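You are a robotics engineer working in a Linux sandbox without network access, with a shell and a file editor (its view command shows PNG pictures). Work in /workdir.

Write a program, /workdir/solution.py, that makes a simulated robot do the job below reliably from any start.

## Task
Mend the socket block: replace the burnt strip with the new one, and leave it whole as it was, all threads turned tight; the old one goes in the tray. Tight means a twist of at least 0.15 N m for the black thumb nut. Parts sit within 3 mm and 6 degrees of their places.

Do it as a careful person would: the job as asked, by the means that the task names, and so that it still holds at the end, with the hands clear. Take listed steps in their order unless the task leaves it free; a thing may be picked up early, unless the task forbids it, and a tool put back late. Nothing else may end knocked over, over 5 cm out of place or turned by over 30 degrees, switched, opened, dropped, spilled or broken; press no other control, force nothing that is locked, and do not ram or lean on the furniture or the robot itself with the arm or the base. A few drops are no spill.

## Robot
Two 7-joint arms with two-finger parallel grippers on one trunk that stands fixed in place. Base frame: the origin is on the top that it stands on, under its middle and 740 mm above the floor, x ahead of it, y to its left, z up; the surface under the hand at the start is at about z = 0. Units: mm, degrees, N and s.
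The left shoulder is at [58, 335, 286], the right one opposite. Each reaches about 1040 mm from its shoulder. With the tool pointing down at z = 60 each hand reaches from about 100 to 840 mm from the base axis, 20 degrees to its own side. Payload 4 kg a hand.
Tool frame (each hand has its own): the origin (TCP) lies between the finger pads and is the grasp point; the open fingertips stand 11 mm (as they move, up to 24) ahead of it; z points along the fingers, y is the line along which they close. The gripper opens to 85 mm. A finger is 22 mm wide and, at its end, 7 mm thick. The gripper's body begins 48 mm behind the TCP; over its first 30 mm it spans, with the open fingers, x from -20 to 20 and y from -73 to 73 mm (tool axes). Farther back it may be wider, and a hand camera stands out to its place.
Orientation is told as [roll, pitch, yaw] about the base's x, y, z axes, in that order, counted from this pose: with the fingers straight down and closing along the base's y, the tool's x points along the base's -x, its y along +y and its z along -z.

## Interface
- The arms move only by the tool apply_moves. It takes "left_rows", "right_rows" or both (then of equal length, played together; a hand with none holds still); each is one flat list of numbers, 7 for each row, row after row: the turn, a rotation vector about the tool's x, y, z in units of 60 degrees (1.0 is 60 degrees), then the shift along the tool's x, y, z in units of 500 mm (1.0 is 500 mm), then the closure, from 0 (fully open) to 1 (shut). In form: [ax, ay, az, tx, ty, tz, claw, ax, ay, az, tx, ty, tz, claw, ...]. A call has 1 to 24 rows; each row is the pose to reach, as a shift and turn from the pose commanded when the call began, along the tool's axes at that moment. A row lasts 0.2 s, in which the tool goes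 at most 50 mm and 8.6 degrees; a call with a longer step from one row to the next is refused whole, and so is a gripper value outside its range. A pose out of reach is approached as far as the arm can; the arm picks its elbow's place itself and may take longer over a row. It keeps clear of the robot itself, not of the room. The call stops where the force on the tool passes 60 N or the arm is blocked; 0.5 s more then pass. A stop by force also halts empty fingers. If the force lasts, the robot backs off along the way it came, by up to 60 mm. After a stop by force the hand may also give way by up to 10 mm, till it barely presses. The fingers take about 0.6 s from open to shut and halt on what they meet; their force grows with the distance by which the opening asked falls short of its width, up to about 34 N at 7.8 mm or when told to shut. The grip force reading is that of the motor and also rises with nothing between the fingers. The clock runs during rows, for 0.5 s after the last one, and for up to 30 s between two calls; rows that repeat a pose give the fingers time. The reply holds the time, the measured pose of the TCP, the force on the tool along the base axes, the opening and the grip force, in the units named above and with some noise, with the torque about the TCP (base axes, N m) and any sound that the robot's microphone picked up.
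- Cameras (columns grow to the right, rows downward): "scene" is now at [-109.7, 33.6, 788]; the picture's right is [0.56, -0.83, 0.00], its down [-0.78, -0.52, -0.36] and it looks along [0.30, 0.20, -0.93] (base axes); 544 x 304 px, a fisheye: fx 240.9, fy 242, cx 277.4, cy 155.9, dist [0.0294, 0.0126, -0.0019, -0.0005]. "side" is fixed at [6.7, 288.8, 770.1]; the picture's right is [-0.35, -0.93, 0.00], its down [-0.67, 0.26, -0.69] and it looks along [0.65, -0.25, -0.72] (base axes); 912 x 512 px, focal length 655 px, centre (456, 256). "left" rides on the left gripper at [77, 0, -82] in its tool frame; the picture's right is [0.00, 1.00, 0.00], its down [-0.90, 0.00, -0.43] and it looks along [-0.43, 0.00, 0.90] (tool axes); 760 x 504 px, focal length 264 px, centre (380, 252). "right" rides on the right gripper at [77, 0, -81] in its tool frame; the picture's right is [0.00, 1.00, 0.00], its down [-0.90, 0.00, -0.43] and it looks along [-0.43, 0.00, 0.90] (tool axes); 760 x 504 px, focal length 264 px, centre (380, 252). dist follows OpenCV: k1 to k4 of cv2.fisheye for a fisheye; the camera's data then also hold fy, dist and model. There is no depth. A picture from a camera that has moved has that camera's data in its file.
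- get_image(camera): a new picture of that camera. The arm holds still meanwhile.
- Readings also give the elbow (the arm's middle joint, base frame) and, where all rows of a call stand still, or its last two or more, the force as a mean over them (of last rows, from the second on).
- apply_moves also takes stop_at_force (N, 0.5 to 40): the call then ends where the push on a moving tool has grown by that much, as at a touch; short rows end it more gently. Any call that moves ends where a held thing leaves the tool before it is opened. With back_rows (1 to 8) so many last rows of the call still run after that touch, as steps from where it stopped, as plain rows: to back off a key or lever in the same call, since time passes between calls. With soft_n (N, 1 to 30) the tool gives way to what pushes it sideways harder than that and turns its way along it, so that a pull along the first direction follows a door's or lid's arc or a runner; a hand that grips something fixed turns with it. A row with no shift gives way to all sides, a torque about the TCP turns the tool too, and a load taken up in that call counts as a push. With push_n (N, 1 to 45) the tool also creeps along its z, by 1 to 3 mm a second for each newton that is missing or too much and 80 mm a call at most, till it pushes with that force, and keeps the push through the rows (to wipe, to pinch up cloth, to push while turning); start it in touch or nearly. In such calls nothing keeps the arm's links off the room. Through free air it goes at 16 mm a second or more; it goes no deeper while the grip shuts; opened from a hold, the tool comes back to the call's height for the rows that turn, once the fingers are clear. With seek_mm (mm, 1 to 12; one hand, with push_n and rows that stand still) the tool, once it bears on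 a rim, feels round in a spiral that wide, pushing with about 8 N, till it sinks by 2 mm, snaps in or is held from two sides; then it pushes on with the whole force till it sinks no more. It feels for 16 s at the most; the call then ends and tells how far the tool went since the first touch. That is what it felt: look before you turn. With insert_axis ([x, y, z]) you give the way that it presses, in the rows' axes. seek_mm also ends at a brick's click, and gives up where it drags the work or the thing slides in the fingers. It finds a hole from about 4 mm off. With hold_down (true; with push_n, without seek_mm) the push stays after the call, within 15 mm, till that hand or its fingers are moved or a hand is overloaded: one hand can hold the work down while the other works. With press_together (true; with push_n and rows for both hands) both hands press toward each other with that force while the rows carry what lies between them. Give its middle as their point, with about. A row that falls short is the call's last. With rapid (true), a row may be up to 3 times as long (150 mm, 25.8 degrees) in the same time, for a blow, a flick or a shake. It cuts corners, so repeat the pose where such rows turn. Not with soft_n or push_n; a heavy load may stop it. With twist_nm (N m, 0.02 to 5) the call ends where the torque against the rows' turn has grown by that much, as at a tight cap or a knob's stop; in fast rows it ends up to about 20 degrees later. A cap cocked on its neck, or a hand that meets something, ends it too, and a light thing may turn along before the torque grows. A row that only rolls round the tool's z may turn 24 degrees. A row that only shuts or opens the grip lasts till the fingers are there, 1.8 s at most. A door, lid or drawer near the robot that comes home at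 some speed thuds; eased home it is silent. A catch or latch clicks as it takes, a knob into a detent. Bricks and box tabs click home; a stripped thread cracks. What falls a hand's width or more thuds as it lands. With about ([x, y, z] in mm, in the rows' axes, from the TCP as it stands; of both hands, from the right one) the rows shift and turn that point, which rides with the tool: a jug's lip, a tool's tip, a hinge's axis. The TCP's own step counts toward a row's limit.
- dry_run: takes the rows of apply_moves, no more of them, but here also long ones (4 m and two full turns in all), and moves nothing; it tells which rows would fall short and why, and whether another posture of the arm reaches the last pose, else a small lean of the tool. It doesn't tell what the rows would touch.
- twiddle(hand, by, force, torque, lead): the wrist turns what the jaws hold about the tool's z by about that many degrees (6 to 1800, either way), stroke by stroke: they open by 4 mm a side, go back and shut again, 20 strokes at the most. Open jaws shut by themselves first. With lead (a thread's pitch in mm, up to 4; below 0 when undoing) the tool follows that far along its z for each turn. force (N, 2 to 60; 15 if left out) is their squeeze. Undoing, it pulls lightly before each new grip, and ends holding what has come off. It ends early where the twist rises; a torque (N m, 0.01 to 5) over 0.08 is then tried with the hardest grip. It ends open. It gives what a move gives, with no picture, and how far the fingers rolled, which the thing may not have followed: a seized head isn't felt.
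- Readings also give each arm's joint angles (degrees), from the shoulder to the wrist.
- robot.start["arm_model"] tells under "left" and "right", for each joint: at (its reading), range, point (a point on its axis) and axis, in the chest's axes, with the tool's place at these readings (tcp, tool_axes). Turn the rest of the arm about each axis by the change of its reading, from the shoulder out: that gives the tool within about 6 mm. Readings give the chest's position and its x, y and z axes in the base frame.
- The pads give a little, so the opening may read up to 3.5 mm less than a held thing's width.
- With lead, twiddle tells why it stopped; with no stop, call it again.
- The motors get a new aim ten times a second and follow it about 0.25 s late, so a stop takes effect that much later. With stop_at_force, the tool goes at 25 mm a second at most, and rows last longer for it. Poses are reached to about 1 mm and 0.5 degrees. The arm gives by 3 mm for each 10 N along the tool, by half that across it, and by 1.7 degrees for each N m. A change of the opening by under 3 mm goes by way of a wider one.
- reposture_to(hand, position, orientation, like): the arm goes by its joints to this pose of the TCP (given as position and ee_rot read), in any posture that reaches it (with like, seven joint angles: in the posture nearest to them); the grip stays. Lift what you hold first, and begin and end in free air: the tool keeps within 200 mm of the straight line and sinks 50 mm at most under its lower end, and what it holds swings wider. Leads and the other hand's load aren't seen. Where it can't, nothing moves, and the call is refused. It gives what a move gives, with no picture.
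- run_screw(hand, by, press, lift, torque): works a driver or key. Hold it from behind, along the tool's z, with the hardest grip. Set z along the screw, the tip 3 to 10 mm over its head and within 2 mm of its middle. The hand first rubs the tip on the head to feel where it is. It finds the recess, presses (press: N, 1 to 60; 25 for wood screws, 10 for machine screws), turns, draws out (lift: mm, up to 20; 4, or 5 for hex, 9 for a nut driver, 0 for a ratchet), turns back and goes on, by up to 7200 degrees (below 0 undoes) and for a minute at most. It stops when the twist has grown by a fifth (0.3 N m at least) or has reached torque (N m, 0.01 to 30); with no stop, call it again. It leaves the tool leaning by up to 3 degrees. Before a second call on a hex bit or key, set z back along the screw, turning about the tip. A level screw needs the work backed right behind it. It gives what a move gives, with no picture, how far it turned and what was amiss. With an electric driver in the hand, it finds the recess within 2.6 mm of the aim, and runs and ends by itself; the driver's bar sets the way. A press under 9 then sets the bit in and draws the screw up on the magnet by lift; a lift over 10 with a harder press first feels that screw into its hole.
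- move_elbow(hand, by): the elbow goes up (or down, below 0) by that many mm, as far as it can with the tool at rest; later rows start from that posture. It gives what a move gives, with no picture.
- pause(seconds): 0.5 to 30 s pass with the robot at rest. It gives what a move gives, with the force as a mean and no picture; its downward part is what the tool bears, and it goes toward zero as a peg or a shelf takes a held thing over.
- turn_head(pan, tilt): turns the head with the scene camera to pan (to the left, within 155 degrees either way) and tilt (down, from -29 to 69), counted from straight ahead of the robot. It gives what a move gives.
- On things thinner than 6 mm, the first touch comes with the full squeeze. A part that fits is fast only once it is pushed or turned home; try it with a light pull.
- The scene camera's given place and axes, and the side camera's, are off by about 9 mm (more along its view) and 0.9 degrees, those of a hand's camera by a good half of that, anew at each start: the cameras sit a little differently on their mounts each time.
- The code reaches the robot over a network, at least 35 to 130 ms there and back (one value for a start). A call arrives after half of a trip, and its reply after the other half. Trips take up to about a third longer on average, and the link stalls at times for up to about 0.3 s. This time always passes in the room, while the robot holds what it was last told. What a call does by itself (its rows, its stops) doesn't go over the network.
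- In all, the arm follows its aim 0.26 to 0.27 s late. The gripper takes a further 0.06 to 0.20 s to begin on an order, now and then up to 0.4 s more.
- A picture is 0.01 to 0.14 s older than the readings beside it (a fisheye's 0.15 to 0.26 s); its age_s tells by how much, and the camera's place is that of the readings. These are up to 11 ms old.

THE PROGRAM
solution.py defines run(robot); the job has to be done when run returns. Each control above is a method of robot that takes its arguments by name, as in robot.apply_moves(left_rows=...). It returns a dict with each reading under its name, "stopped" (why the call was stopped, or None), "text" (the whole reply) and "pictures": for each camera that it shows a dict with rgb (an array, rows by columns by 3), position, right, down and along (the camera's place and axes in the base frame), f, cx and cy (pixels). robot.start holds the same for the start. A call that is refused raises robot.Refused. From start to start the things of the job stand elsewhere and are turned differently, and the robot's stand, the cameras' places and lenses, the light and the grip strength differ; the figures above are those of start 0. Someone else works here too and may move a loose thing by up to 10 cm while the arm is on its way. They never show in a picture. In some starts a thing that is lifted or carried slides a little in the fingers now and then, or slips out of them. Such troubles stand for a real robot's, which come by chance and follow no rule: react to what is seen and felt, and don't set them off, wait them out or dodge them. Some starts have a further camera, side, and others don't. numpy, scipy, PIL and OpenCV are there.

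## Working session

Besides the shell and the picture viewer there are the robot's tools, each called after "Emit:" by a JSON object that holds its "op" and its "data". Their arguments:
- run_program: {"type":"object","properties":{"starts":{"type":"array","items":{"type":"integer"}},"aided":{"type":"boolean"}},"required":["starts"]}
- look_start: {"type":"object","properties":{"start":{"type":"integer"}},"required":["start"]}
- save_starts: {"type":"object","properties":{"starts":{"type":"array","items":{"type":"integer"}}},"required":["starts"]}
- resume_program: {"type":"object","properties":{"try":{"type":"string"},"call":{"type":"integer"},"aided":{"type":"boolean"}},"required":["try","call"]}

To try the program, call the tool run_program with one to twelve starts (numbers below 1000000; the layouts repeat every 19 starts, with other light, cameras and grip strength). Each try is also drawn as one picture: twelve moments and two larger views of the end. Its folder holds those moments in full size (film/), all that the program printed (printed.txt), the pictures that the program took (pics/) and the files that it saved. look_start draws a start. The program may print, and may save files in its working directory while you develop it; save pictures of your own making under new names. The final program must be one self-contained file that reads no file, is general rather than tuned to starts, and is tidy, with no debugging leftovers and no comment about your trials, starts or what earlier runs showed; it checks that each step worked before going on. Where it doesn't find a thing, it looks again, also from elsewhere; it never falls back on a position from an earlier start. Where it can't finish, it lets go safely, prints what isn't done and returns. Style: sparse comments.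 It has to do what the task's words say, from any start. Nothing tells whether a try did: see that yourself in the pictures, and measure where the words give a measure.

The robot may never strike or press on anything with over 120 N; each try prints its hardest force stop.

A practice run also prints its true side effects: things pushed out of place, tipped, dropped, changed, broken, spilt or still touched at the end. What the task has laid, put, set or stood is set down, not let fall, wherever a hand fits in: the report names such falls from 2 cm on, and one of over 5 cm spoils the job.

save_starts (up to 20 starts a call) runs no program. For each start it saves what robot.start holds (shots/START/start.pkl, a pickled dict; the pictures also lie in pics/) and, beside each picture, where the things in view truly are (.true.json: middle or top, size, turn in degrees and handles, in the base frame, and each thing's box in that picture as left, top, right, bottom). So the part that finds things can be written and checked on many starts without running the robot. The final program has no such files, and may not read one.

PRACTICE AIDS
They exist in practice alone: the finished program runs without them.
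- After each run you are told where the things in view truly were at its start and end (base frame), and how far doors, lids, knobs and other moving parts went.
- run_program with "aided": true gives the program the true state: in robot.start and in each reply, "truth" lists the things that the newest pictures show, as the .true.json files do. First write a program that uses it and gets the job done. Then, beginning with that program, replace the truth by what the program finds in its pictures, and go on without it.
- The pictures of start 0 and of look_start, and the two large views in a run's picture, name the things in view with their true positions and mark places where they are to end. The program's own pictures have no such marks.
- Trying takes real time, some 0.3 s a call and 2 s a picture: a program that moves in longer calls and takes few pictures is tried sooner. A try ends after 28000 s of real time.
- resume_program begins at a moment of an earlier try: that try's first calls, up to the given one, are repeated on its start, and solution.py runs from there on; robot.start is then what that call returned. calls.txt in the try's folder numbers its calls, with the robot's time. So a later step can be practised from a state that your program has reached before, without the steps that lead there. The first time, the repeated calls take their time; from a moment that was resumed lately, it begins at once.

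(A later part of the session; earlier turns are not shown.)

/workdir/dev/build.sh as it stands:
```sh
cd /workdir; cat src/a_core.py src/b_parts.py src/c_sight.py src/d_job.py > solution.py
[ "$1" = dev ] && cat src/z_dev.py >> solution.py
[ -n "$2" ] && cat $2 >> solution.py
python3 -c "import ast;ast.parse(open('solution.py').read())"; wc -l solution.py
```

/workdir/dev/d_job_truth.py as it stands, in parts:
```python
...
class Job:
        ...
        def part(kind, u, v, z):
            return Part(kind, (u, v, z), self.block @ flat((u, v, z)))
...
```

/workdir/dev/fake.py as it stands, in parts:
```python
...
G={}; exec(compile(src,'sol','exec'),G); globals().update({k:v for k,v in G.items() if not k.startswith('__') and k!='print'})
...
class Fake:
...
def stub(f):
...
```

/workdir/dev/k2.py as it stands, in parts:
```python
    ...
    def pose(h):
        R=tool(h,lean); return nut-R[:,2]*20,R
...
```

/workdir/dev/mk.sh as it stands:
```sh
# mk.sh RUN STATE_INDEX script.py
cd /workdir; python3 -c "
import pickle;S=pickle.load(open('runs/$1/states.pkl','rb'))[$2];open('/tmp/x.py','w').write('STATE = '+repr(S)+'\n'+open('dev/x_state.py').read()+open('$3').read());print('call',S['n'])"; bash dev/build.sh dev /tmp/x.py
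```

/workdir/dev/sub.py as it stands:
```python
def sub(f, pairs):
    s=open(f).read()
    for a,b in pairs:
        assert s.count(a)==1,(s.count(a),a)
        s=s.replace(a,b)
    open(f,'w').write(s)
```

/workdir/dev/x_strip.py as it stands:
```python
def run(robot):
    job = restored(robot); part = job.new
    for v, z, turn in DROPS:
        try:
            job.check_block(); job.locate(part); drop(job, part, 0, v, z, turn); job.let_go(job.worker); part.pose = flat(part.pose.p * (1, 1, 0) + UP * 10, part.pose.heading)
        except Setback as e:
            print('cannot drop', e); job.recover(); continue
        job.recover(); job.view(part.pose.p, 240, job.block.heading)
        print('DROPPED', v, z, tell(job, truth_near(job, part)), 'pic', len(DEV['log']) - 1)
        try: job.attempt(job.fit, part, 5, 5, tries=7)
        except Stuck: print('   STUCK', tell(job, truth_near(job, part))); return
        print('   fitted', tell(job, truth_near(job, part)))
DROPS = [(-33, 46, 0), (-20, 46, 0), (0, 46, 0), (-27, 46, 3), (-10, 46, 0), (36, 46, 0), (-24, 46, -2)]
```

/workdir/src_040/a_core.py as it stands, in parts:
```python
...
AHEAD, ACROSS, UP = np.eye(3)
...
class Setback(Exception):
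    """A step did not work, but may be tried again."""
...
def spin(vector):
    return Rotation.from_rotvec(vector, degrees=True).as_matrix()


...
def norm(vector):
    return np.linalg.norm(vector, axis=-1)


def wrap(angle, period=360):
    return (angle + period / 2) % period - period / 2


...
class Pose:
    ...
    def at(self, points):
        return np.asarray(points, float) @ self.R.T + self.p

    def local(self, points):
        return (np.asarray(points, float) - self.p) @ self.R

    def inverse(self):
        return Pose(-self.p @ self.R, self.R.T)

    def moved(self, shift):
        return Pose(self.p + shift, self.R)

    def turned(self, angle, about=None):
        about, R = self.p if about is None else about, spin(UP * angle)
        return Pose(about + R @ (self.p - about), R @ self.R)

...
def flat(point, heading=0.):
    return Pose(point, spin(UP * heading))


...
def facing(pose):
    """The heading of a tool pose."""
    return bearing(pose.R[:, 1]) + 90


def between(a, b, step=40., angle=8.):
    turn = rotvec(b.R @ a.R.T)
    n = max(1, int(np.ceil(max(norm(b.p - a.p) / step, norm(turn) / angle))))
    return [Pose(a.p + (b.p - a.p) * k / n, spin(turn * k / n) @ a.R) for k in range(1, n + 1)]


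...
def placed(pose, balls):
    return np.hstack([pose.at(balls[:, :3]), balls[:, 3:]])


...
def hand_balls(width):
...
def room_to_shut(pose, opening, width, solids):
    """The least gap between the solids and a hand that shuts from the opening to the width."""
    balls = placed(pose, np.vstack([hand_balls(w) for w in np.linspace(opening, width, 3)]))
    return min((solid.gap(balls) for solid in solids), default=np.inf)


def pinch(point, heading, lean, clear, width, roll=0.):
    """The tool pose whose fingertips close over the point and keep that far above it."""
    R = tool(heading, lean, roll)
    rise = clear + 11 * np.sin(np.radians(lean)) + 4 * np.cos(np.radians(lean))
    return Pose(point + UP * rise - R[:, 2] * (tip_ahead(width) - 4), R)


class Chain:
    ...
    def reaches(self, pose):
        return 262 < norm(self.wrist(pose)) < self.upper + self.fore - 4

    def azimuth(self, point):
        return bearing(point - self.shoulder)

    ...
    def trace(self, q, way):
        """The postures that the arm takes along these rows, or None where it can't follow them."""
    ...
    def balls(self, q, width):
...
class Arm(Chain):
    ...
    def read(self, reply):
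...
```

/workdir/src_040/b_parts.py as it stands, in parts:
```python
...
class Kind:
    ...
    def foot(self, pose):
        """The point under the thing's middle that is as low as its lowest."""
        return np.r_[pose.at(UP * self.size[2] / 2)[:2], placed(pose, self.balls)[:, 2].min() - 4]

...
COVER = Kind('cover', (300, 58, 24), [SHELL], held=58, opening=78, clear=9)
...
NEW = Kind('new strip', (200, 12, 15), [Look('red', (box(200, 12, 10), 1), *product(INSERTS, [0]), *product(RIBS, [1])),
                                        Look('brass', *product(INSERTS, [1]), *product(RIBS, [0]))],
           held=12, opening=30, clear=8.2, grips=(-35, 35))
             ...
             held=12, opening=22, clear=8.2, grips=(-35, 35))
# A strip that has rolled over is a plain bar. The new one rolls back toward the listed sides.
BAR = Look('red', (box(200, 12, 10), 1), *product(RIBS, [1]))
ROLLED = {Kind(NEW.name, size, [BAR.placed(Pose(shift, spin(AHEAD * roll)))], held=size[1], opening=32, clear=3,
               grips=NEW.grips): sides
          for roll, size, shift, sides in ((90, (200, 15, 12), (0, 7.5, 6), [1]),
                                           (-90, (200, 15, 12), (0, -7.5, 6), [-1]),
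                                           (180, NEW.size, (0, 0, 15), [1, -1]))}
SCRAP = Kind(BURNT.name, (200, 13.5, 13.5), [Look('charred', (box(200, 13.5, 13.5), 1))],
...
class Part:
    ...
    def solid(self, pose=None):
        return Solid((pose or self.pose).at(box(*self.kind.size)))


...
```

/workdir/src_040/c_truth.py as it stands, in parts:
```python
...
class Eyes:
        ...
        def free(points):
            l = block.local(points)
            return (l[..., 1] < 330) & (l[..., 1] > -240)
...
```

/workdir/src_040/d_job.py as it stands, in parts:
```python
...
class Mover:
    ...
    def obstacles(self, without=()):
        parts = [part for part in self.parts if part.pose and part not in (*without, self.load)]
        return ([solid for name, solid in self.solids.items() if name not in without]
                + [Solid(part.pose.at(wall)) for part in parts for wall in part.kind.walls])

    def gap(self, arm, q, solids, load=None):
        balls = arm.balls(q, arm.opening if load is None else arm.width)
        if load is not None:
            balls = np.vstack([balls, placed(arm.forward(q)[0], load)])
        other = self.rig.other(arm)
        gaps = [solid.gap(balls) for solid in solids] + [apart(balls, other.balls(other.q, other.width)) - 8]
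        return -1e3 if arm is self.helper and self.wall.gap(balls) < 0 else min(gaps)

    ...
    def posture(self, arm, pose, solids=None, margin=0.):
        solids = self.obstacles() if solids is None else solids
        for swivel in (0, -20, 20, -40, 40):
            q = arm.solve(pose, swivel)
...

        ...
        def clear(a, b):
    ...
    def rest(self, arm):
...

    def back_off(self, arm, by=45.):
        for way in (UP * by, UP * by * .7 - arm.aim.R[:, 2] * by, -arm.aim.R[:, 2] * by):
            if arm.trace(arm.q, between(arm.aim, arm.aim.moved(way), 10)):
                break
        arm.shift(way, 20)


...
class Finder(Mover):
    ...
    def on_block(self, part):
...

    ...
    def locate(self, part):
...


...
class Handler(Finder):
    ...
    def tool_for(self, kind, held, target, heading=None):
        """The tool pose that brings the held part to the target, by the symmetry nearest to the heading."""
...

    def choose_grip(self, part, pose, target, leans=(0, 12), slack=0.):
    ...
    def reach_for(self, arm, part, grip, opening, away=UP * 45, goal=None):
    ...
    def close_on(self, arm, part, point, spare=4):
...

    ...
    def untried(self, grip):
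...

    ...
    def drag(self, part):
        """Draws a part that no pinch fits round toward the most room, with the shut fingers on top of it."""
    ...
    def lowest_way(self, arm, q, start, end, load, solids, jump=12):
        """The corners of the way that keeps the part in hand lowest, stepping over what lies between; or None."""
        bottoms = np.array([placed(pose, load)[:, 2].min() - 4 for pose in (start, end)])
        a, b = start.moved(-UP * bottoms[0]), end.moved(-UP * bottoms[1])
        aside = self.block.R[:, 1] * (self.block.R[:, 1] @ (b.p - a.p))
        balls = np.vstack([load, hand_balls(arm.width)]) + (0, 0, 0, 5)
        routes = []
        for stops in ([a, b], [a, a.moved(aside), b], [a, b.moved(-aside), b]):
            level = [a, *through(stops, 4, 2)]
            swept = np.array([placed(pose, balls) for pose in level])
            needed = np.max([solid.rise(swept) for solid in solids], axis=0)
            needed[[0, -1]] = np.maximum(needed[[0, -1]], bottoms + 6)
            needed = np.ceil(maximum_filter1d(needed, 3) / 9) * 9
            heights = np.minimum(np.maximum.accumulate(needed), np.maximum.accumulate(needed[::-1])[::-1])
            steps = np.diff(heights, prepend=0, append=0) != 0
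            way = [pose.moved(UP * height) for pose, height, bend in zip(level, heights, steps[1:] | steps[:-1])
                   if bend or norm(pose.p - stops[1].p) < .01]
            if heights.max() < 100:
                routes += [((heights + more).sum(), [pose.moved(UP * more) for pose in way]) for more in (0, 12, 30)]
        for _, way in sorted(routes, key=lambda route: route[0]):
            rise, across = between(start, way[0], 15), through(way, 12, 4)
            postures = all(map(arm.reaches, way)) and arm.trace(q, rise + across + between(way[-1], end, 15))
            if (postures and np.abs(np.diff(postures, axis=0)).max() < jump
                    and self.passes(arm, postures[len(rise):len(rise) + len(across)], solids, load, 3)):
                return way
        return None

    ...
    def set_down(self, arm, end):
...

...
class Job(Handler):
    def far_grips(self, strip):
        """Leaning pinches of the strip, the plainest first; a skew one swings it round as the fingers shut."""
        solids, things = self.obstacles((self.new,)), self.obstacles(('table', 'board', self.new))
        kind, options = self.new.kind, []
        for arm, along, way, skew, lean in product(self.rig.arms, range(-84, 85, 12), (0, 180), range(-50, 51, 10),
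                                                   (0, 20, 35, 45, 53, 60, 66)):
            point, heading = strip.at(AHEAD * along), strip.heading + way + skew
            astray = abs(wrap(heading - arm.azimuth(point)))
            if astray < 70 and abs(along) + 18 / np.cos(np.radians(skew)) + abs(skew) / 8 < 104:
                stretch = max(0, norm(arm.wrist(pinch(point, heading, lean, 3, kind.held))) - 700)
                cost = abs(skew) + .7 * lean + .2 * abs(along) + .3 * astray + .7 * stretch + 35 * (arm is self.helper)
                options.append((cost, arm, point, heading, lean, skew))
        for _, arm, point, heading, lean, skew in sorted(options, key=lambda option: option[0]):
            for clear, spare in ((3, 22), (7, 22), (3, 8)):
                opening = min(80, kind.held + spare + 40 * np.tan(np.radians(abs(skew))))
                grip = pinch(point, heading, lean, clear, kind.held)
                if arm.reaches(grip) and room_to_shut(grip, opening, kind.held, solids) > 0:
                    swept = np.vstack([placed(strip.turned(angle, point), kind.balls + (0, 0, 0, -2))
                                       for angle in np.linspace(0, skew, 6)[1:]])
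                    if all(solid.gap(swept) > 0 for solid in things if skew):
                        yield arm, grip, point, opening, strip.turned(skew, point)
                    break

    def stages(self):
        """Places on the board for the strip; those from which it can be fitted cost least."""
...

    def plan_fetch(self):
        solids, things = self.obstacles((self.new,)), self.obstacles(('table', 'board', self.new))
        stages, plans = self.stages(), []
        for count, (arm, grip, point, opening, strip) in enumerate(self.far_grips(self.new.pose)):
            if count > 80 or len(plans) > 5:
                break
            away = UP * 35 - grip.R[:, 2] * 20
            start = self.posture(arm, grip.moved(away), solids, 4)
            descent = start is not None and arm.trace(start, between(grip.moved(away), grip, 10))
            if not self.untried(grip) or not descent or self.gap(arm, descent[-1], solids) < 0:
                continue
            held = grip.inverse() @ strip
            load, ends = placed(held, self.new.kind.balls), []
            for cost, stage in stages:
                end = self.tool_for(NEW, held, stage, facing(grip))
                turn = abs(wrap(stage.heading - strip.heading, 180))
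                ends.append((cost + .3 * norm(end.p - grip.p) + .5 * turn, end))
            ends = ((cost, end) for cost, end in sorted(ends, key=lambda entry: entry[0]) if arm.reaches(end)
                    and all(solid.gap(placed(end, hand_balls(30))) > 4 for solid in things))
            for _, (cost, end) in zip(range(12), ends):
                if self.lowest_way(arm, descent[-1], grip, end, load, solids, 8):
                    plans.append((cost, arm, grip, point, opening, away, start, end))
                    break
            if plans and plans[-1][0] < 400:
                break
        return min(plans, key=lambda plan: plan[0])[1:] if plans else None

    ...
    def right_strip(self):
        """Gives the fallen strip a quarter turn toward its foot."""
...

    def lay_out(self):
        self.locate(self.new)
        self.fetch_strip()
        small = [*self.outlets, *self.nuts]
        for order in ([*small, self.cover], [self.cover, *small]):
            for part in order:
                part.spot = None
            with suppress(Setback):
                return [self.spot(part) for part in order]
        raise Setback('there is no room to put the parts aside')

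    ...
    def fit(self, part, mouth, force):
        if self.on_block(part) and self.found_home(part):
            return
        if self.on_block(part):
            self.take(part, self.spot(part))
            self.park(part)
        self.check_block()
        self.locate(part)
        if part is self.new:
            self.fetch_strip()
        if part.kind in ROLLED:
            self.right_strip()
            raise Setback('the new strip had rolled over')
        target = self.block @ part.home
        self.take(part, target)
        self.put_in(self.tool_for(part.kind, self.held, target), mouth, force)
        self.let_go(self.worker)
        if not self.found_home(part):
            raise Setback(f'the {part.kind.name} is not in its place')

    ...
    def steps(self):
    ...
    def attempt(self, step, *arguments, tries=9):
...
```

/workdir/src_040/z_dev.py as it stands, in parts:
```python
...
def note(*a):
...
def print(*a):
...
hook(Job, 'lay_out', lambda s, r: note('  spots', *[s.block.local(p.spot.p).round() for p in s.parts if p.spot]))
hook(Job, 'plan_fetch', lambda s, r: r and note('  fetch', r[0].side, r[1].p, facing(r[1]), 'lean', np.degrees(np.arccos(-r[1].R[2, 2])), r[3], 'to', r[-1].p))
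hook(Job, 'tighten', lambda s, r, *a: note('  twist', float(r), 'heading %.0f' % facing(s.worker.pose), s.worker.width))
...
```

```bash
cd /workdir && cat dev/fake.py; cat dev/allfake.sh; cat dev/stress.py
```

```text
"""Kinematic stand-in for the robot: checks the planning on all layouts without the simulator."""
import sys,pickle,json,glob,time,types,os
import numpy as np
os.chdir('/tmp')
src=''.join(open(f'/workdir/src/{f}.py').read() for f in ('a_core','b_parts','c_sight','d_job','z_dev'))
G={}; exec(compile(src,'sol','exec'),G); globals().update({k:v for k,v in G.items() if not k.startswith('__') and k!='print'})
def truth(s):
    seen={}
    for f in glob.glob(f'/workdir/shots/{s}/pics/*.true.json'):
        for t in json.load(open(f))['things']:
            if 'centre' in t: seen[(t['name'],tuple(t['centre']))]=t
    T=list(seen.values())
    if not any('block leaflet' in t['name'] for t in T): T.append(dict(name='socket block leaflet',centre=[700,-285,133],size=[420,193,265],yaw=180,foot_top_z=[0,265]))
    return T
def tpose(t,hint,z=None):
    return flat([*t['centre'][:2],t['foot_top_z'][0] if z is None else z],hint+wrap(t['yaw']-hint,180))
class Fake:
    class Refused(Exception): pass
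    def __init__(s,n):
        s.start=pickle.load(open(f'/workdir/shots/{n}/start.pkl','rb')); s.T=truth(n)
        s.C={k:Chain(s.start,k) for k in ('left','right')}; s.q={k:np.array(s.start[k+'_joint angles']) for k in s.C}
        s.w={k:85. for k in s.C}; s.t=0; s.swings=0; s.cmd={}; s.pics=0; s.calls=0; s.tq=0
    def named(s,name): return [t for t in s.T if name in t['name']][0]
    def reply(s,stopped=None):
        r=dict(stopped=stopped,t=s.t,text=''); s.calls+=1
        for k,C in s.C.items():
            P=C.forward(s.q[k])[0]
            r.update({k+'_position':P.p,k+'_ee_rot':Rotation.from_matrix(P.R@LEVEL).as_euler('xyz',degrees=True),k+'_joint angles':s.q[k],k+'_gripper_width':s.w[k],k+'_finger_force':0,k+'_wrist_force':[0,0,0],k+'_wrist_torque':[0,0,.4*(s.w[k]<30)]})
        return r
    def pause(s,seconds): s.t+=seconds; return s.reply()
    def apply_moves(s,left_rows=None,right_rows=None,**kw):
        k='left' if left_rows else 'right'; rows=np.array(left_rows or right_rows).reshape(-1,7); C=s.C[k]; P=C.forward(s.q[k])[0]
        way=[P@Pose(r[3:6]*500,spin(r[:3]*60)) for r in rows]; stopped=None
        fr=sys._getframe(1); names=[]; loc={}
        while fr: names.append(fr.f_code.co_name); loc={**fr.f_locals,**loc}; fr=fr.f_back
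        if 'stop_at_force' in kw:
            up=None
            if 'hold_block' in names and loc['u'] not in STUDS: up=5
            elif 'press_outlets' in names: up=8
            elif 'touch_down' in names or 'put_in' in names:
                fr=sys._getframe(1)
                while fr.f_code.co_name not in ('touch_down','put_in'): fr=fr.f_back
                d=fr.f_locals['end'].p[2]-way[-1].p[2]; up=d if d>0 else None
            if up: way=[way[-1].moved(UP*up)]; stopped='touch'
        if 'twist_nm' in kw and loc['left']<.3: way=way[:1]; stopped='twist'
        prev=P
        for p in way:
            if not stopped:
                rv=rotvec(prev.R.T@p.R); assert norm(p.p-prev.p)<50.5 and (norm(rv)<8.7 or (norm(rv[:2])<1 and norm(rv)<24)),(names[:6],rv,p.p-prev.p)
            qs=C.trace(s.q[k],between(prev,p,20,8))
            if qs is None: print('   !! cannot follow',names[2:7],s.q[k]); break
            s.t+=max(.2,np.abs(qs[-1]-s.q[k]).max()/55); s.q[k]=qs[-1]; prev=p
        s.t+=.65
        w=85*(1-rows[-1,6])
        if w<1 and s.cmd.get(k,85)>1: w=loc['part'].kind.held if 'close_on' in names else 25 if 'regrip' in names else 6 if loc.get('u') in STUDS else 0
        elif w<1: w=s.w[k]
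        s.w[k]=w; s.cmd[k]=85*(1-rows[-1,6])
        return s.reply(stopped)
    def reposture_to(s,hand,position,orientation,like):
        s.t+=2+np.abs(s.q[hand]-like).max()/40; s.q[hand]=np.array(like); s.swings+=1; return s.reply()
class FakeShot(Shot):
    def __init__(s): s.given=s.camera=Pose([0,0,0])
    def hide(s,*a): pass
def stub(f):
    t=f.named('block cover'); B=tpose(t,bearing(t['centre']),0)
    def shoot(e,arm): f.pics+=1; return FakeShot()
    Eyes.shoot=shoot; Eyes.calibrate=lambda e,arm,shots,block:B
    def bare(points): l=B.local(points); return (l[...,1]<330)&(l[...,1]>-240)
    G.update(rough_blocks=lambda shots:[B],find=lambda kind,shots,near,*a,**k:near,confirm=lambda kind,shots,guess,ways=0:(guess,1.),
             collar_up=lambda *a:False,find_tipped=lambda *a:None,find_leaflet=lambda *a:tpose(f.named('block leaflet'),B.heading,0),bare_wood=lambda *a:bare,
             sightings=lambda looks,*a:[tpose(f.named('tray' if looks is TRAY.looks else 'new strip'),B.heading)])
    Handler.check_hold=lambda s,arm:s.eyes.shoot(arm)
if __name__=='__main__':
    verbose='-v' in sys.argv; note0=G['note']
    G['print']=print; G['note']=lambda *a: print(*a) if verbose or a[0].strip() in ('fetch',) else None
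    for n in [int(a) for a in sys.argv[1:] if a!='-v']:
        f=Fake(n); stub(f); t=time.time(); print(n,'-----')
        run(f)
        print('sim %.0f s, swings %d, pics %d, calls %d, cpu %.0f'%(f.t,f.swings,f.pics,f.calls,time.time()-t))
cd /workdir
(python3 dev/fake.py 0 1 2 3 4 5 6 7 8 9 > /tmp/f1.txt 2>&1 & python3 dev/fake.py 10 11 12 13 14 15 16 17 18 > /tmp/f2.txt 2>&1; wait); cat /tmp/f1.txt /tmp/f2.txt | sed -E 's/np.float64//g; s/([0-9]\.[0-9])[0-9]+/\1/g; s/  */ /g' | cut -c1-150 | uniq | grep -v "^ fetch" | paste -sd" " | sed "s/ \([0-9]* -----\)/\n\1/g" | sed "s/The socket block is mended and the burnt strip is in the tray./ok/"
from fake import *
def one(n,seed):
    rng=np.random.default_rng(seed*100+n); f=Fake(n); stub(f); log=[]
    t=f.named('block cover'); B0=tpose(t,bearing(t['centre']),0)
    blobs=[(rng.uniform(-300,300),rng.uniform(90,330),rng.uniform(5,25)) for _ in range(rng.integers(0,5))]; edge=rng.uniform(285,330)
    def bare(points):
        l=B0.local(points); ok=(l[...,1]<edge)&(l[...,1]>-240)&~((np.abs(l[...,0]+135)<80)&(np.abs(l[...,1]-35)<48))
        for u,v,r in blobs: ok&=norm(l[...,:2]-(u,v))>r
        return ok
    G['bare_wood']=lambda *a:bare
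    def pr(*a):
        e=sys.exc_info()[1]; import traceback
        where='<'.join([fr.name for fr in traceback.extract_tb(e.__traceback__) if fr.name not in ('wrapped','attempt')][::-1][:5]) if e and 'Setback' in a[0] and 'awkw' not in a[0] and 'slip' not in a[0] else ''
        log.append(' '.join(map(str,a))+where)
    G['print']=pr; G['note']=lambda *a:None
    def settle(job,part,pose):
        pts=pose.at(part.kind.balls[:,:3]); ins=board_inset(job.block,pts)
        z=BOARD_TOP if np.median(ins)>0 else 0 if ins.max()<-4 else None
        if z is None or job.block.local(pts)[:,1].max()>edge: return None
        pose=flat((*pose.p[:2],z),pose.heading)
        return pose if all(s.gap(placed(pose,part.kind.balls))>0 for s in job.obstacles(('table','board',part))) else None
    def confirmed(job,part,shot,within):
        if sys._getframe(1).f_code.co_name=='reach_for' and not job.on_block(part) and rng.random()<PM and moves[0]<2:
            for _ in range(20):
                pose=settle(job,part,part.pose.moved(spin(UP*rng.uniform(0,360))[0]*rng.uniform(50,100)).turned(rng.normal(0,3)))
                if pose:
                    log.append('[moved %s %s]'%(part.kind.name,job.block.local(pose.p).round())); part.pose=pose; moves[0]+=1; return None
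        return part.pose
    def carry(job,arm,end):
        if rng.random()<PS and moves[1]<2:
            way=job.lowest_way(arm,arm.q,arm.pose,end,placed(job.held,job.load.kind.balls),job.obstacles())
            if way:
                way=through(way,10,5); k=rng.integers(len(way)); part=job.load; job.load=None; pose=settle(job,part,way[k]@job.held); job.load=part
                if pose:
                    for p in way[:k+1]: arm.go(p)
                    job.let_go(arm); part.pose=pose; part.steady=False; moves[1]+=1; log.append('[slip %s %s]'%(part.kind.name,job.block.local(pose.p).round())); raise Setback('slip')
        return _carry(job,arm,end)
    moves=[0,0]; Finder.confirmed=confirmed; Handler.carry=carry
    t0=time.time()
    try: run(f)
    except Exception as e:
        import traceback; log.append('CRASH '+traceback.format_exc()[-200:].replace('\n',' '))
    out=[]
    for l in log:
        l=l.replace('Setback: ','').replace('The socket block is mended and the burnt strip is in the tray.','OK')
        if 'no longer where' in l or l=='slip.': continue
        if out and out[-1].rstrip('+')==l[:120]: out[-1]+='+'
        else: out.append(l[:120] if 'CRASH' not in l else l)
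    print(n,seed,'cpu %.0f'%(time.time()-t0),' '.join(out),flush=True)
_carry=Handler.carry; PM,PS=.2,.12
if __name__=='__main__':
    for seed in map(int,sys.argv[1].split(',')):
        for n in ([int(a) for a in sys.argv[2:]] or range(19)): one(n,seed)
```

```bash
cd /workdir && cat > dev/r1.py <<'EOF'
from fake import *
G['print']=lambda *a:None; G['note']=lambda *a:None
def ready(n):
    f=Fake(n); stub(f); job=Job(f)
    for st in job.steps():
        if st[0]=='fit the new strip': break
        job.attempt(*st[1:])
    return job
if __name__=='__main__':
  for n in map(int,sys.argv[1:]):
    job=ready(n); arm=job.worker; out=[]
    for kind in ROLLED:
        job.new.kind=kind; strip=job.new.pose=job.block@flat((0,-70,10)); solids=job.obstacles((job.new,)); arm.opening=kind.opening; s=''
        heading = strip.heading + 180 * (abs(wrap(strip.heading - arm.azimuth(strip.p))) > 90)
        for turn, side, along in product(sorted((0, 180), key=lambda turn: abs(wrap(job.cover.pose.heading + turn - strip.heading))), ROLLED[kind], (-88, 88)):
            grip = pinch(strip.at(AHEAD * along), heading, 0, kind.clear, kind.held)
            held, q = grip.inverse() @ strip, job.posture(arm, grip, solids)
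            rolled = job.cover.pose.turned(turn) @ Pose((.95 * along, 0, COVER.size[2]), spin(-AHEAD * side * 66))
            end = rolled.moved(rolled.p - kind.foot(rolled)) @ held.inverse()
            room=room_to_shut(end, kind.opening, kind.held, solids)
            s+=' q' if q is None else ' %.0f%s'%(room,'+' if job.lowest_way(arm, q, grip, end, placed(held, kind.balls), solids, 10) else '-')
        out.append(s)
    print(n,arm.side,job.block.p.round(),job.block.local(job.cover.pose.p).round(),'|'.join(out),flush=True)
EOF
export OPENBLAS_NUM_THREADS=1; cd dev; (python3 r1.py 0 1 2 3 4 5 6 7 8 9 > /tmp/a1 2>&1 & python3 r1.py 10 11 12 13 14 15 16 17 18 > /tmp/a2 2>&1; wait); cat /tmp/a1 /tmp/a2 | cut -c1-200; nproc
```

```text
Traceback (most recent call last):
  File "/workdir/dev/r1.py", line 11, in <module>
    job=ready(n); arm=job.worker; out=[]
  File "/workdir/dev/r1.py", line 7, in ready
    job.attempt(*st[1:])
    ~~~~~~~~~~~^^^^^^^^^
  File "sol", line 2001, in attempt
  File "sol", line 1915, in attempt
  File "sol", line 1964, in wrapped
  File "sol", line 1021, in look_round
  File "sol", line 1138, in search
  File "sol", line 1964, in wrapped
  File "sol", line 1095, in study
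  File "sol", line 1108, in measure
  File "sol", line 1108, in <lambda>
  File "sol", line 667, in explained
  File "sol", line 649, in compared
  File "sol", line 594, in around
  File "sol", line 585, in pixels
AttributeError: 'FakeShot' object has no attribute 'fisheye'
Traceback (most recent call last):
  File "/workdir/dev/r1.py", line 11, in <module>
    job=ready(n); arm=job.worker; out=[]
  File "/workdir/dev/r1.py", line 7, in ready
    job.attempt(*st[1:])
    ~~~~~~~~~~~^^^^^^^^^
  File "sol", line 2001, in attempt
  File "sol", line 1915, in attempt
  File "sol", line 1964, in wrapped
  File "sol", line 1021, in look_round
  File "sol", line 1138, in search
  File "sol", line 1964, in wrapped
  File "sol", line 1095, in study
  File "sol", line 1108, in measure
  File "sol", line 1108, in <lambda>
  File "sol", line 667, in explained
  File "sol", line 649, in compared
  File "sol", line 594, in around
  File "sol", line 585, in pixels
AttributeError: 'FakeShot' object has no attribute 'fisheye'
2
```

```bash
cd /workdir && sed -i 's/collar_up=lambda \*a:False,/collar_up=lambda *a:False,explained=lambda *a:0,/' dev/fake.py; export OPENBLAS_NUM_THREADS=1; cd dev; (python3 r1.py 0 1 2 3 4 5 6 7 8 9 > /tmp/a1 2>&1 & python3 r1.py 10 11 12 13 14 15 16 17 18 > /tmp/a2 2>&1; wait); cat /tmp/a1 /tmp/a2 | cut -c1-200
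```

```text
0 left [655.  70.   0.] [ -0. 220.   0.]  1+ q 1- q| -4+ q 1- q| -0+ q -3+ q -0- q -0- q
1 left [655.  70.   0.] [ -0. 220.   0.]  1+ q 1- q| -4+ q 1- q| -0+ q -3+ q -0- q -0- q
2 left [449. 477.   0.] [100. 220.   0.]  1+ 1- 1+ -18-| -18+ 1+ 1- 1+| -0+ -0- -20+ -0+ -0+ -20- -0- -0+
3 left [555.  70.   0.] [ -0. 220.   0.]  1+ 1+ -4- -4+| -4+ -4- 1+ 1-| -0+ -0+ -3+ -3- -3- -3+ -0+ -0-
4 left [655.  70.   0.] [ -0. 220.   0.]  1+ q 1- q| -4+ q 1- q| -0+ q -3+ q -0- q -0- q
5 left [655.  70.   0.] [ -0. 220.   0.]  1+ q 1- q| -4+ q 1- q| -0+ q -3+ q -0- q -0- q
6 left [655.  70.   0.] [ -0. 220.   0.]  q q q q| q q q q| q q q q q q q q
7 left [555.  70.   0.] [ -0. 220.   0.]  1+ 1+ -4- -4-| -4+ -4- 1- 1+| -0+ -0+ -3+ -3- -3- -3- -0- -0+
8 left [655.  70.   0.] [ -0. 220.   0.]  1+ q 1- q| -4+ q 1- q| -0+ q -3+ q -0- q -0- q
9 left [655.  70.   0.] [ -0. 220.   0.]  1+ q 1- q| -4+ q 1- q| -0+ q -3+ q -0- q -0- q
10 left [655.  70.   0.] [ -0. 220.   0.]  1+ q 1- q| -4+ q 1- q| -0+ q -3+ q -0- q -0- q
11 left [414. 442.   0.] [160. 220.   0.]  -9+ 1- 1- -18-| -18+ 1+ 1- -9+| -9+ -0- -20+ -0+ -0- -20- -0- -9+
12 left [655.  70.   0.] [ -0. 220.   0.]  1+ q 1- q| -4+ q 1- q| -0+ q -3+ q -0- q -0- q
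13 left [655.  70.   0.] [ -0. 220.   0.]  1+ q 1- q| -4+ q 1- q| -0+ q -3+ q -0- q -0- q
14 left [655.  70.   0.] [ -0. 220.   0.]  1+ q 1- q| -4+ q 1- q| -0+ q -3+ q -0- q -0- q
15 left [655.  70.   0.] [ -0. 220.   0.]  1+ q 1- q| -4+ q 1- q| -0+ q -3+ q -0- q -0- q
16 left [655.  70.   0.] [ -0. 220.   0.]  1+ q 1- q| -4+ q 1- q| -0+ q -3+ q -0- q -0- q
17 left [449. 477.   0.] [100. 220.   0.]  1+ 1- 1+ -18-| -18+ 1+ 1- 1+| -0+ -0- -20+ -0+ -0+ -20- -0- -0+
18 left [414. 442.   0.] [160. 220.   0.]  -9+ 1- 1- -18+| -18+ 1+ 1- -9-| -9+ -0- -20+ -0+ -0- -20+ -0- -9-
```

```bash
cd /workdir && python3 - <<'EOF'
import re,sys
sys.path.insert(0,'dev')
from sub import sub
s=open('src/d_job.py').read()
a=s.index('    def plan_fetch(self):'); b=s.index('    def lay_out(self):')
new='''    def perches(self):
        """Poses on the parked cover from which the fallen strip tips toward its foot, the lower finger being free."""
        perches, kind = [], self.new.kind
        for u, heading, roll in product(range(-105, 106, 35), range(-90, 90, 15), ROLLED[kind]):
            pose = self.cover.pose @ flat((u, 0, COVER.size[2]), heading) @ Pose(np.zeros(3), spin(AHEAD * roll))
            perches.append((.3 * abs(heading), pose.moved(pose.p - kind.foot(pose))))
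        return perches

    def plan_fetch(self, stages):
        solids, things = self.obstacles((self.new,)), self.obstacles(('table', 'board', self.new))
        plans = []
        for count, (arm, grip, point, opening, strip) in enumerate(self.far_grips(self.new.pose)):
            if count > 80 or len(plans) > 5:
                break
            away = UP * 35 - grip.R[:, 2] * 20
            start = self.posture(arm, grip.moved(away), solids, 4)
            descent = start is not None and arm.trace(start, between(grip.moved(away), grip, 10))
            if not self.untried(grip) or not descent or self.gap(arm, descent[-1], solids) < 0:
                continue
            held = grip.inverse() @ strip
            load, ends, hand = placed(held, self.new.kind.balls), [], hand_balls(30)
            for cost, stage in stages:
                end = self.tool_for(NEW, held, stage, facing(grip))
                turn = abs(wrap(stage.heading - strip.heading, 180))
                ends.append((cost + .3 * norm(end.p - grip.p) + .5 * turn, end))
            ends = ((cost, end) for cost, end in sorted(ends, key=lambda entry: entry[0]) if arm.reaches(end)
                    and all(solid.gap(placed(end, hand)) > 4 * (solid in things) for solid in things + solids[:2]))
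            for _, (cost, end) in zip(range(12), ends):
                if self.lowest_way(arm, descent[-1], grip, end, load, solids, 8):
                    plans.append((cost, arm, grip, point, opening, away, start, end))
                    break
            if plans and plans[-1][0] < 400:
                break
        return min(plans, key=lambda plan: plan[0])[1:] if plans else None

    def move_strip(self, arm, grip, point, opening, away, start, end):
        self.tried.append(grip)
        self.reach_for(arm, self.new, grip, opening, away, start)
        self.close_on(arm, self.new, point)
        self.set_down(arm, end)
        self.new.pose = flat(self.new.kind.foot(self.new.pose), self.new.pose.heading)
        self.rest(self.helper)

    def fetch_strip(self):
        """Brings the new strip to where the worker can take it, and the right way up once the cover is off."""
        for _ in range(6):
            rolled = self.new.kind in ROLLED and not self.on_block(self.cover)
            if rolled:
                self.locate(self.cover)
            elif self.choose_grip(self.new, self.new.pose, self.block @ self.new.home):
                return
            self.rest(self.worker)
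            plan = rolled and self.plan_fetch(self.perches()) or self.plan_fetch(self.stages())
            if plan:
                self.move_strip(*plan)
            else:
                self.drag(self.new)
            self.locate(self.new)
        raise Setback('the new strip is still not ready to hand')

'''
s=s[:a]+new+s[b:]
open('src/d_job.py','w').write(s)
sub('src/d_job.py',[('''        if part.kind in ROLLED:
            self.right_strip()
            raise Setback('the new strip had rolled over')
''',''),
("> 4 * (solid in things) for solid in things + solids[:2]))","> 4 * (solid.margin > 0) for solid in solids))"),
('''        solids, things = self.obstacles((self.new,)), self.obstacles(('table', 'board', self.new))
        plans = []
''','''        solids, plans = self.obstacles((self.new,)), []
'''),
('''        for way in (UP * by, UP * by * .7 - arm.aim.R[:, 2] * by, -arm.aim.R[:, 2] * by):
            if arm.trace(arm.q, between(arm.aim, arm.aim.moved(way), 10)):
''','''        level = abs(arm.aim.R[2, 1]) < .5
        for way in (UP * by, UP * by * .7 - arm.aim.R[:, 2] * by, -arm.aim.R[:, 2] * by):
            if level and arm.trace(arm.q, between(arm.aim, arm.aim.moved(way), 10)):
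''')])
sub('src/b_parts.py',[("# A strip that has rolled over is a plain bar. The new one rolls back toward the listed sides.","# A strip that has rolled over is a plain bar. The listed turns tip the new one back toward its foot."),
("grips=NEW.grips): sides\n          for roll, size, shift, sides in","grips=NEW.grips): turns\n          for roll, size, shift, turns in"),
("(0, 7.5, 6), [1])","(0, 7.5, 6), [-62])"),("(0, -7.5, 6), [-1])","(0, -7.5, 6), [62])"),("(0, 0, 15), [1, -1])","(0, 0, 15), [-55, 55])")])
sub('src/z_dev.py',[("lambda s, r: r and note('  fetch'","lambda s, r, *a: r and note('  fetch'"),("np.arccos(-r[1].R[2, 2])","np.arccos(min(1, -r[1].R[2, 2]))")])
EOF
cat > dev/r1.py <<'EOF'
from fake import *
G['print']=lambda *a:None; G['note']=lambda *a:None
def ready(n):
    f=Fake(n); stub(f); job=Job(f)
    for st in job.steps():
        if st[0]=='fit the new strip': break
        job.attempt(*st[1:])
    return job
if __name__=='__main__':
  for n in map(int,sys.argv[1:]):
    job=ready(n); arm=job.worker; out=[]; job.rest(arm); job.tried.clear()
    for v in (-70,-49):
      for kind in ROLLED:
        job.new.kind=kind; strip=job.new.pose=job.block@flat((0,v,10)); t=time.time()
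        plan=job.plan_fetch(job.perches())
        if plan:
            a,grip,point,opening,away,start,end=plan; P=job.cover.pose.inverse()@end@grip.inverse()@strip
            out.append('%s%d l%d>%d/%d %ds'%(a.side[0],strip.local(point)[0],np.degrees(np.arccos(min(1,-grip.R[2,2]))),P.p[0],wrap(P.heading,180),time.time()-t))
        else: out.append('none %ds'%(time.time()-t))
    print(n,' | '.join(out),flush=True)
EOF
export OPENBLAS_NUM_THREADS=1; cd dev; (python3 r1.py 0 2 3 6 > /tmp/a1 2>&1 & python3 r1.py 7 11 17 18 9 > /tmp/a2 2>&1; wait); cat /tmp/a1 /tmp/a2 | cut -c1-200
```

```text
0 none 0s | none 0s | none 0s | r-48 l0>-110/-90 1s | r-60 l0>-99/-75 1s | r-48 l0>-111/-90 1s
2 none 0s | none 0s | none 0s | none 4s | none 8s | none 6s
3 none 0s | none 0s | none 0s | none 3s | r48 l0>-99/-75 1s | r48 l0>-99/-75 1s
6 r60 l20>-99/75 1s | r48 l20>-100/-59 1s | none 1s | r-48 l0>-110/-90 0s | r-60 l0>-99/-75 1s | r-48 l0>-111/-90 0s
7 none 0s | none 0s | none 0s | r-48 l0>-110/-90 1s | r48 l0>-99/-75 1s | r48 l0>-99/-75 1s
11 none 0s | none 0s | none 0s | none 2s | none 2s | none 2s
17 none 0s | none 0s | none 0s | none 3s | none 6s | none 5s
18 none 1s | none 1s | none 1s | none 2s | none 2s | none 2s
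9 none 0s | none 0s | none 0s | r-48 l0>-110/-90 0s | r-60 l0>-99/-75 1s | r-48 l0>-111/-90 1s
```

```bash
cd /workdir && cmp src/d_job.py src_040/d_job.py | head -1; cat > dev/r2.py <<'EOF'
from r1 import *
for n in map(int,sys.argv[1:]):
    job=ready(n); job.rest(job.worker); job.tried.clear()
    kind=job.new.kind=list(ROLLED)[0]; job.new.pose=job.block@flat((0,-70,10)); stages=job.perches(); solids=job.obstacles((job.new,)); hand=hand_balls(30)
    names=[k for k in job.solids]+['part']*40
    for count,(arm,grip,point,opening,strip) in enumerate(job.far_grips(job.new.pose)):
        al=job.new.pose.local(point)[0]
        if count>160: break
        if abs(al)<47 or count%3: continue
        held=grip.inverse()@strip; ends=[job.tool_for(NEW,held,s,facing(grip)) for _,s in stages]
        re=[e for e in ends if arm.reaches(e)]
        tab=max([solids[0].gap(placed(e,hand)) for e in re],default=None)
        ok=[e for e in re if all(s.gap(placed(e,hand))>4*(s.margin>0) for s in solids)]
        q=job.posture(arm,grip,solids,-2)
        w=q is not None and sum(bool(job.lowest_way(arm,q,grip,e,placed(held,kind.balls),solids,8)) for e in ok[:20])
        print(n,count,arm.side,'along %d lean %d skew %d'%(al,np.degrees(np.arccos(min(1,-grip.R[2,2]))),wrap(strip.heading-job.new.pose.heading)),len(re),tab and round(tab,1),len(ok),w)
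EOF
export OPENBLAS_NUM_THREADS=1; cd dev; python3 r2.py 0 11 | head -50
```

```text
src/d_job.py src_040/d_job.py differ: byte 5892, line 110
0 9 left along -48 lean 0 skew 0 53 8.5 0 False
0 24 left along -84 lean 0 skew 0 57 8.5 12 False
0 30 left along -60 lean 0 skew -10 49 8.5 2 False
0 36 left along -72 lean 0 skew -10 50 8.5 11 False
0 39 left along -48 lean 0 skew 10 53 8.5 0 False
0 42 left along -48 lean 0 skew -20 43 8.5 0 False
0 45 left along -84 lean 0 skew -10 51 8.5 12 False
0 48 left along -60 lean 0 skew 10 55 8.5 2 False
0 54 left along -60 lean 20 skew 0 61 7.7 13 False
0 57 left along 72 lean 20 skew 0 57 7.7 27 False
0 66 left along 48 lean 0 skew 0 48 8.5 13 False
0 72 left along 48 lean 20 skew -10 53 7.7 6 False
0 75 left along -48 lean 0 skew -30 43 8.5 0 False
0 81 left along -84 lean 20 skew 0 59 7.7 15 False
0 84 left along 60 lean 20 skew -10 51 7.7 13 False
0 87 left along 48 lean 34 skew 0 67 3.9 0 False
0 105 left along 48 lean 0 skew -10 43 8.5 13 False
0 114 left along -60 lean 34 skew 0 64 3.9 18 False
0 117 left along 72 lean 34 skew 0 67 3.9 14 False
0 135 left along 84 lean 34 skew 0 66 3.9 25 False
0 138 left along 72 lean 20 skew 10 57 7.7 27 False
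0 144 left along -48 lean 45 skew 0 68 -0.1 0 False
0 153 left along -84 lean 34 skew 0 64 3.9 18 False
0 159 left along 84 lean 20 skew 10 57 7.7 30 False
11 12 left along -47 lean 0 skew 0 57 8.5 5 False
11 15 left along 72 lean 0 skew 0 56 8.5 31 False
11 18 left along -60 lean 0 skew 0 57 8.5 9 False
11 21 left along 83 lean 0 skew 0 56 8.5 31 False
11 24 left along 47 lean 0 skew -10 56 8.5 12 False
11 27 left along -72 lean 0 skew 0 56 8.5 16 False
11 39 left along 72 lean 0 skew -10 55 8.5 28 False
11 45 left along 83 lean 0 skew -10 55 8.5 28 False
11 48 left along 47 lean 20 skew 0 59 7.7 4 False
11 51 left along 60 lean 0 skew 10 55 8.5 19 False
11 57 left along -47 lean 20 skew 0 55 7.7 11 False
11 69 left along -60 lean 0 skew -19 56 8.5 9 False
11 75 left along 83 lean 20 skew 0 59 7.7 25 False
11 84 left along -72 lean 20 skew 0 53 7.7 19 False
11 90 left along 60 lean 20 skew -10 59 7.7 11 False
11 93 left along -83 lean 0 skew 10 56 8.5 16 False
11 105 left along -60 lean 0 skew -30 56 8.5 9 False
11 117 left along 72 lean 34 skew 0 63 3.9 12 False
11 120 left along -72 lean 0 skew -30 55 8.5 18 False
11 126 left along -47 lean 0 skew -40 55 8.5 5 False
11 129 left along 83 lean 34 skew 0 64 3.9 20 False
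11 132 left along 47 lean 45 skew 0 65 -0.1 0 False
11 150 left along -72 lean 20 skew 10 53 7.7 19 False
```

```bash
cd /workdir && python3 - <<'EOF'
import sys
sys.path.insert(0,'dev')
from sub import sub
sub('src/d_job.py',[("arm.balls(q, arm.opening if load is None else arm.width)","arm.balls(q, arm.opening or arm.width)"),
("balls = np.vstack([load, hand_balls(arm.width)])","balls = np.vstack([load, hand_balls(arm.opening or arm.width)])"),
('''            away = UP * 35 - grip.R[:, 2] * 20
''','''            away, arm.opening = UP * 35 - grip.R[:, 2] * 20, opening
''')])
EOF
export OPENBLAS_NUM_THREADS=1; cd dev; (python3 r1.py 0 2 3 6 > /tmp/a1 2>&1 & python3 r1.py 7 11 17 18 9 > /tmp/a2 2>&1; wait); cat /tmp/a1 /tmp/a2 | cut -c1-200
```

```text
0 l-72 l0>-105/0 1s | l-72 l0>-103/-15 0s | l-60 l0>-74/-45 0s | l-72 l0>-105/0 0s | l-72 l0>-103/-15 0s | l-60 l0>-74/-45 0s
2 l47 l0>-65/59 0s | l59 l0>108/-45 0s | l47 l0>-64/59 0s | l47 l0>-65/59 0s | l59 l0>108/-45 0s | l47 l0>-64/59 0s
3 l48 l0>39/59 0s | l-72 l0>-103/-15 0s | l48 l0>40/59 0s | l48 l0>39/59 0s | l-72 l0>-103/-15 0s | l48 l0>40/59 0s
6 l48 l20>39/59 0s | r48 l20>-100/-59 2s | l48 l20>40/60 1s | l-72 l0>-104/0 1s | l-72 l0>-103/-15 0s | l-60 l0>-74/-45 1s
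7 l48 l0>39/59 0s | l-72 l0>-103/-15 1s | l48 l0>40/59 1s | l48 l0>39/59 0s | l-72 l0>-103/-15 1s | l48 l0>40/59 0s
11 l47 l0>-100/59 0s | l47 l0>109/-59 0s | l47 l0>75/-59 0s | l47 l0>-100/59 0s | l47 l0>109/-59 0s | l47 l0>75/-59 0s
17 l47 l0>-65/59 0s | l59 l0>108/-44 0s | l47 l0>-64/60 0s | l47 l0>-65/59 0s | l59 l0>108/-44 0s | l47 l0>-64/60 0s
18 l47 l0>-100/59 0s | l47 l0>109/-59 0s | l47 l0>75/-59 0s | l47 l0>-100/59 0s | l47 l0>109/-59 0s | l47 l0>75/-59 0s
9 l-72 l0>-104/0 1s | l-72 l0>-103/-15 0s | l-60 l0>-74/-45 0s | l-72 l0>-104/0 1s | l-72 l0>-103/-15 0s | l-60 l0>-74/-45 0s
```

```bash
cd /workdir && sed -i 's/^DROPS = .*/DROPS = [(-20, 46, 0), (0, 46, 0), (-27, 46, 3), (-10, 46, 0), (36, 46, 0), (-24, 46, -2)]/; s/tries=7/tries=4/' dev/x_strip.py && bash dev/mk.sh 028_start100 10 dev/x_strip.py
```

```text
call 416
2058 solution.py
```

Emit:
{"op": "resume_program", "data": {"try": "028_start100", "call": 416, "aided": true}}

```text
start 100: the program ran to its end; ended at 804 s after 71 calls; force stops 0; side effects: none; picture: runs/042_start100/film.png
truly, at the start (base frame, mm): new strip middle [828.0, -73.0, 18.0], turned 180.0 degrees; orange block cover middle [655.0, 70.0, 30.0], turned 180.0 degrees; white outlet middle [725.0, 70.0, 43.0], turned 180.0 degrees; white outlet middle [655.0, 70.0, 43.0], turned 180.0 degrees; white outlet middle [585.0, 70.0, 43.0], turned 180.0 degrees; black thumb nut middle [786.0, 70.0, 49.0], turned -180.0 degrees; black thumb nut middle [524.0, 70.0, 49.0], turned -180.0 degrees; tray top [372.0, -68.0, 14.0], turned 0.0 degrees; tray middle [372.0, -68.0, 21.0], turned -180.0 degrees; socket block leaflet middle [573.0, -285.0, 133.0], turned -171.0 degrees; plywood repair board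 middle [655.0, 10.0, 8.0], turned -180.0 degrees; grey socket block base middle [630.0, 92.0, 32.0], turned 180.0 degrees
truly, at the end (base frame, mm): blue contact strip middle [656.0, 55.0, 26.0], turned -180.0 degrees; new strip middle [592.0, 296.0, 30.0], turned 133.0 degrees; orange block cover middle [655.0, 290.0, 12.0], turned -180.0 degrees; white outlet middle [725.0, 198.0, 9.0], turned -179.0 degrees; white outlet middle [656.0, 199.0, 9.0], turned -180.0 degrees; white outlet middle [585.0, 198.0, 9.0], turned -180.0 degrees; black thumb nut middle [785.0, 190.0, 8.0], turned -126.0 degrees; black thumb nut middle [526.0, 199.0, 8.0], turned -82.0 degrees; burnt strip middle [373.0, -70.0, 22.0], turned -180.0 degrees; tray top [373.0, -68.0, 14.0], turned 0.0 degrees; grey socket block base middle [632.0, 91.0, 32.0], turned 180.0 degrees; plywood repair board middle [656.0, 10.0, 8.0], turned -180.0 degrees; socket block leaflet middle [573.0, -285.0, 133.0], turned -171.0 degrees
697 DROPPED -20 46 at [ -1. -48.  18.] yaw -180 tilt 180 pic 3
749 Setback: the left arm fell short.
752 Setback: there is no place to look from.
766 Setback: there is no place to look from.
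783 Setback: there is no place to look from.
804    STUCK at [-71. 219.  33.] yaw 135 tilt 125
```

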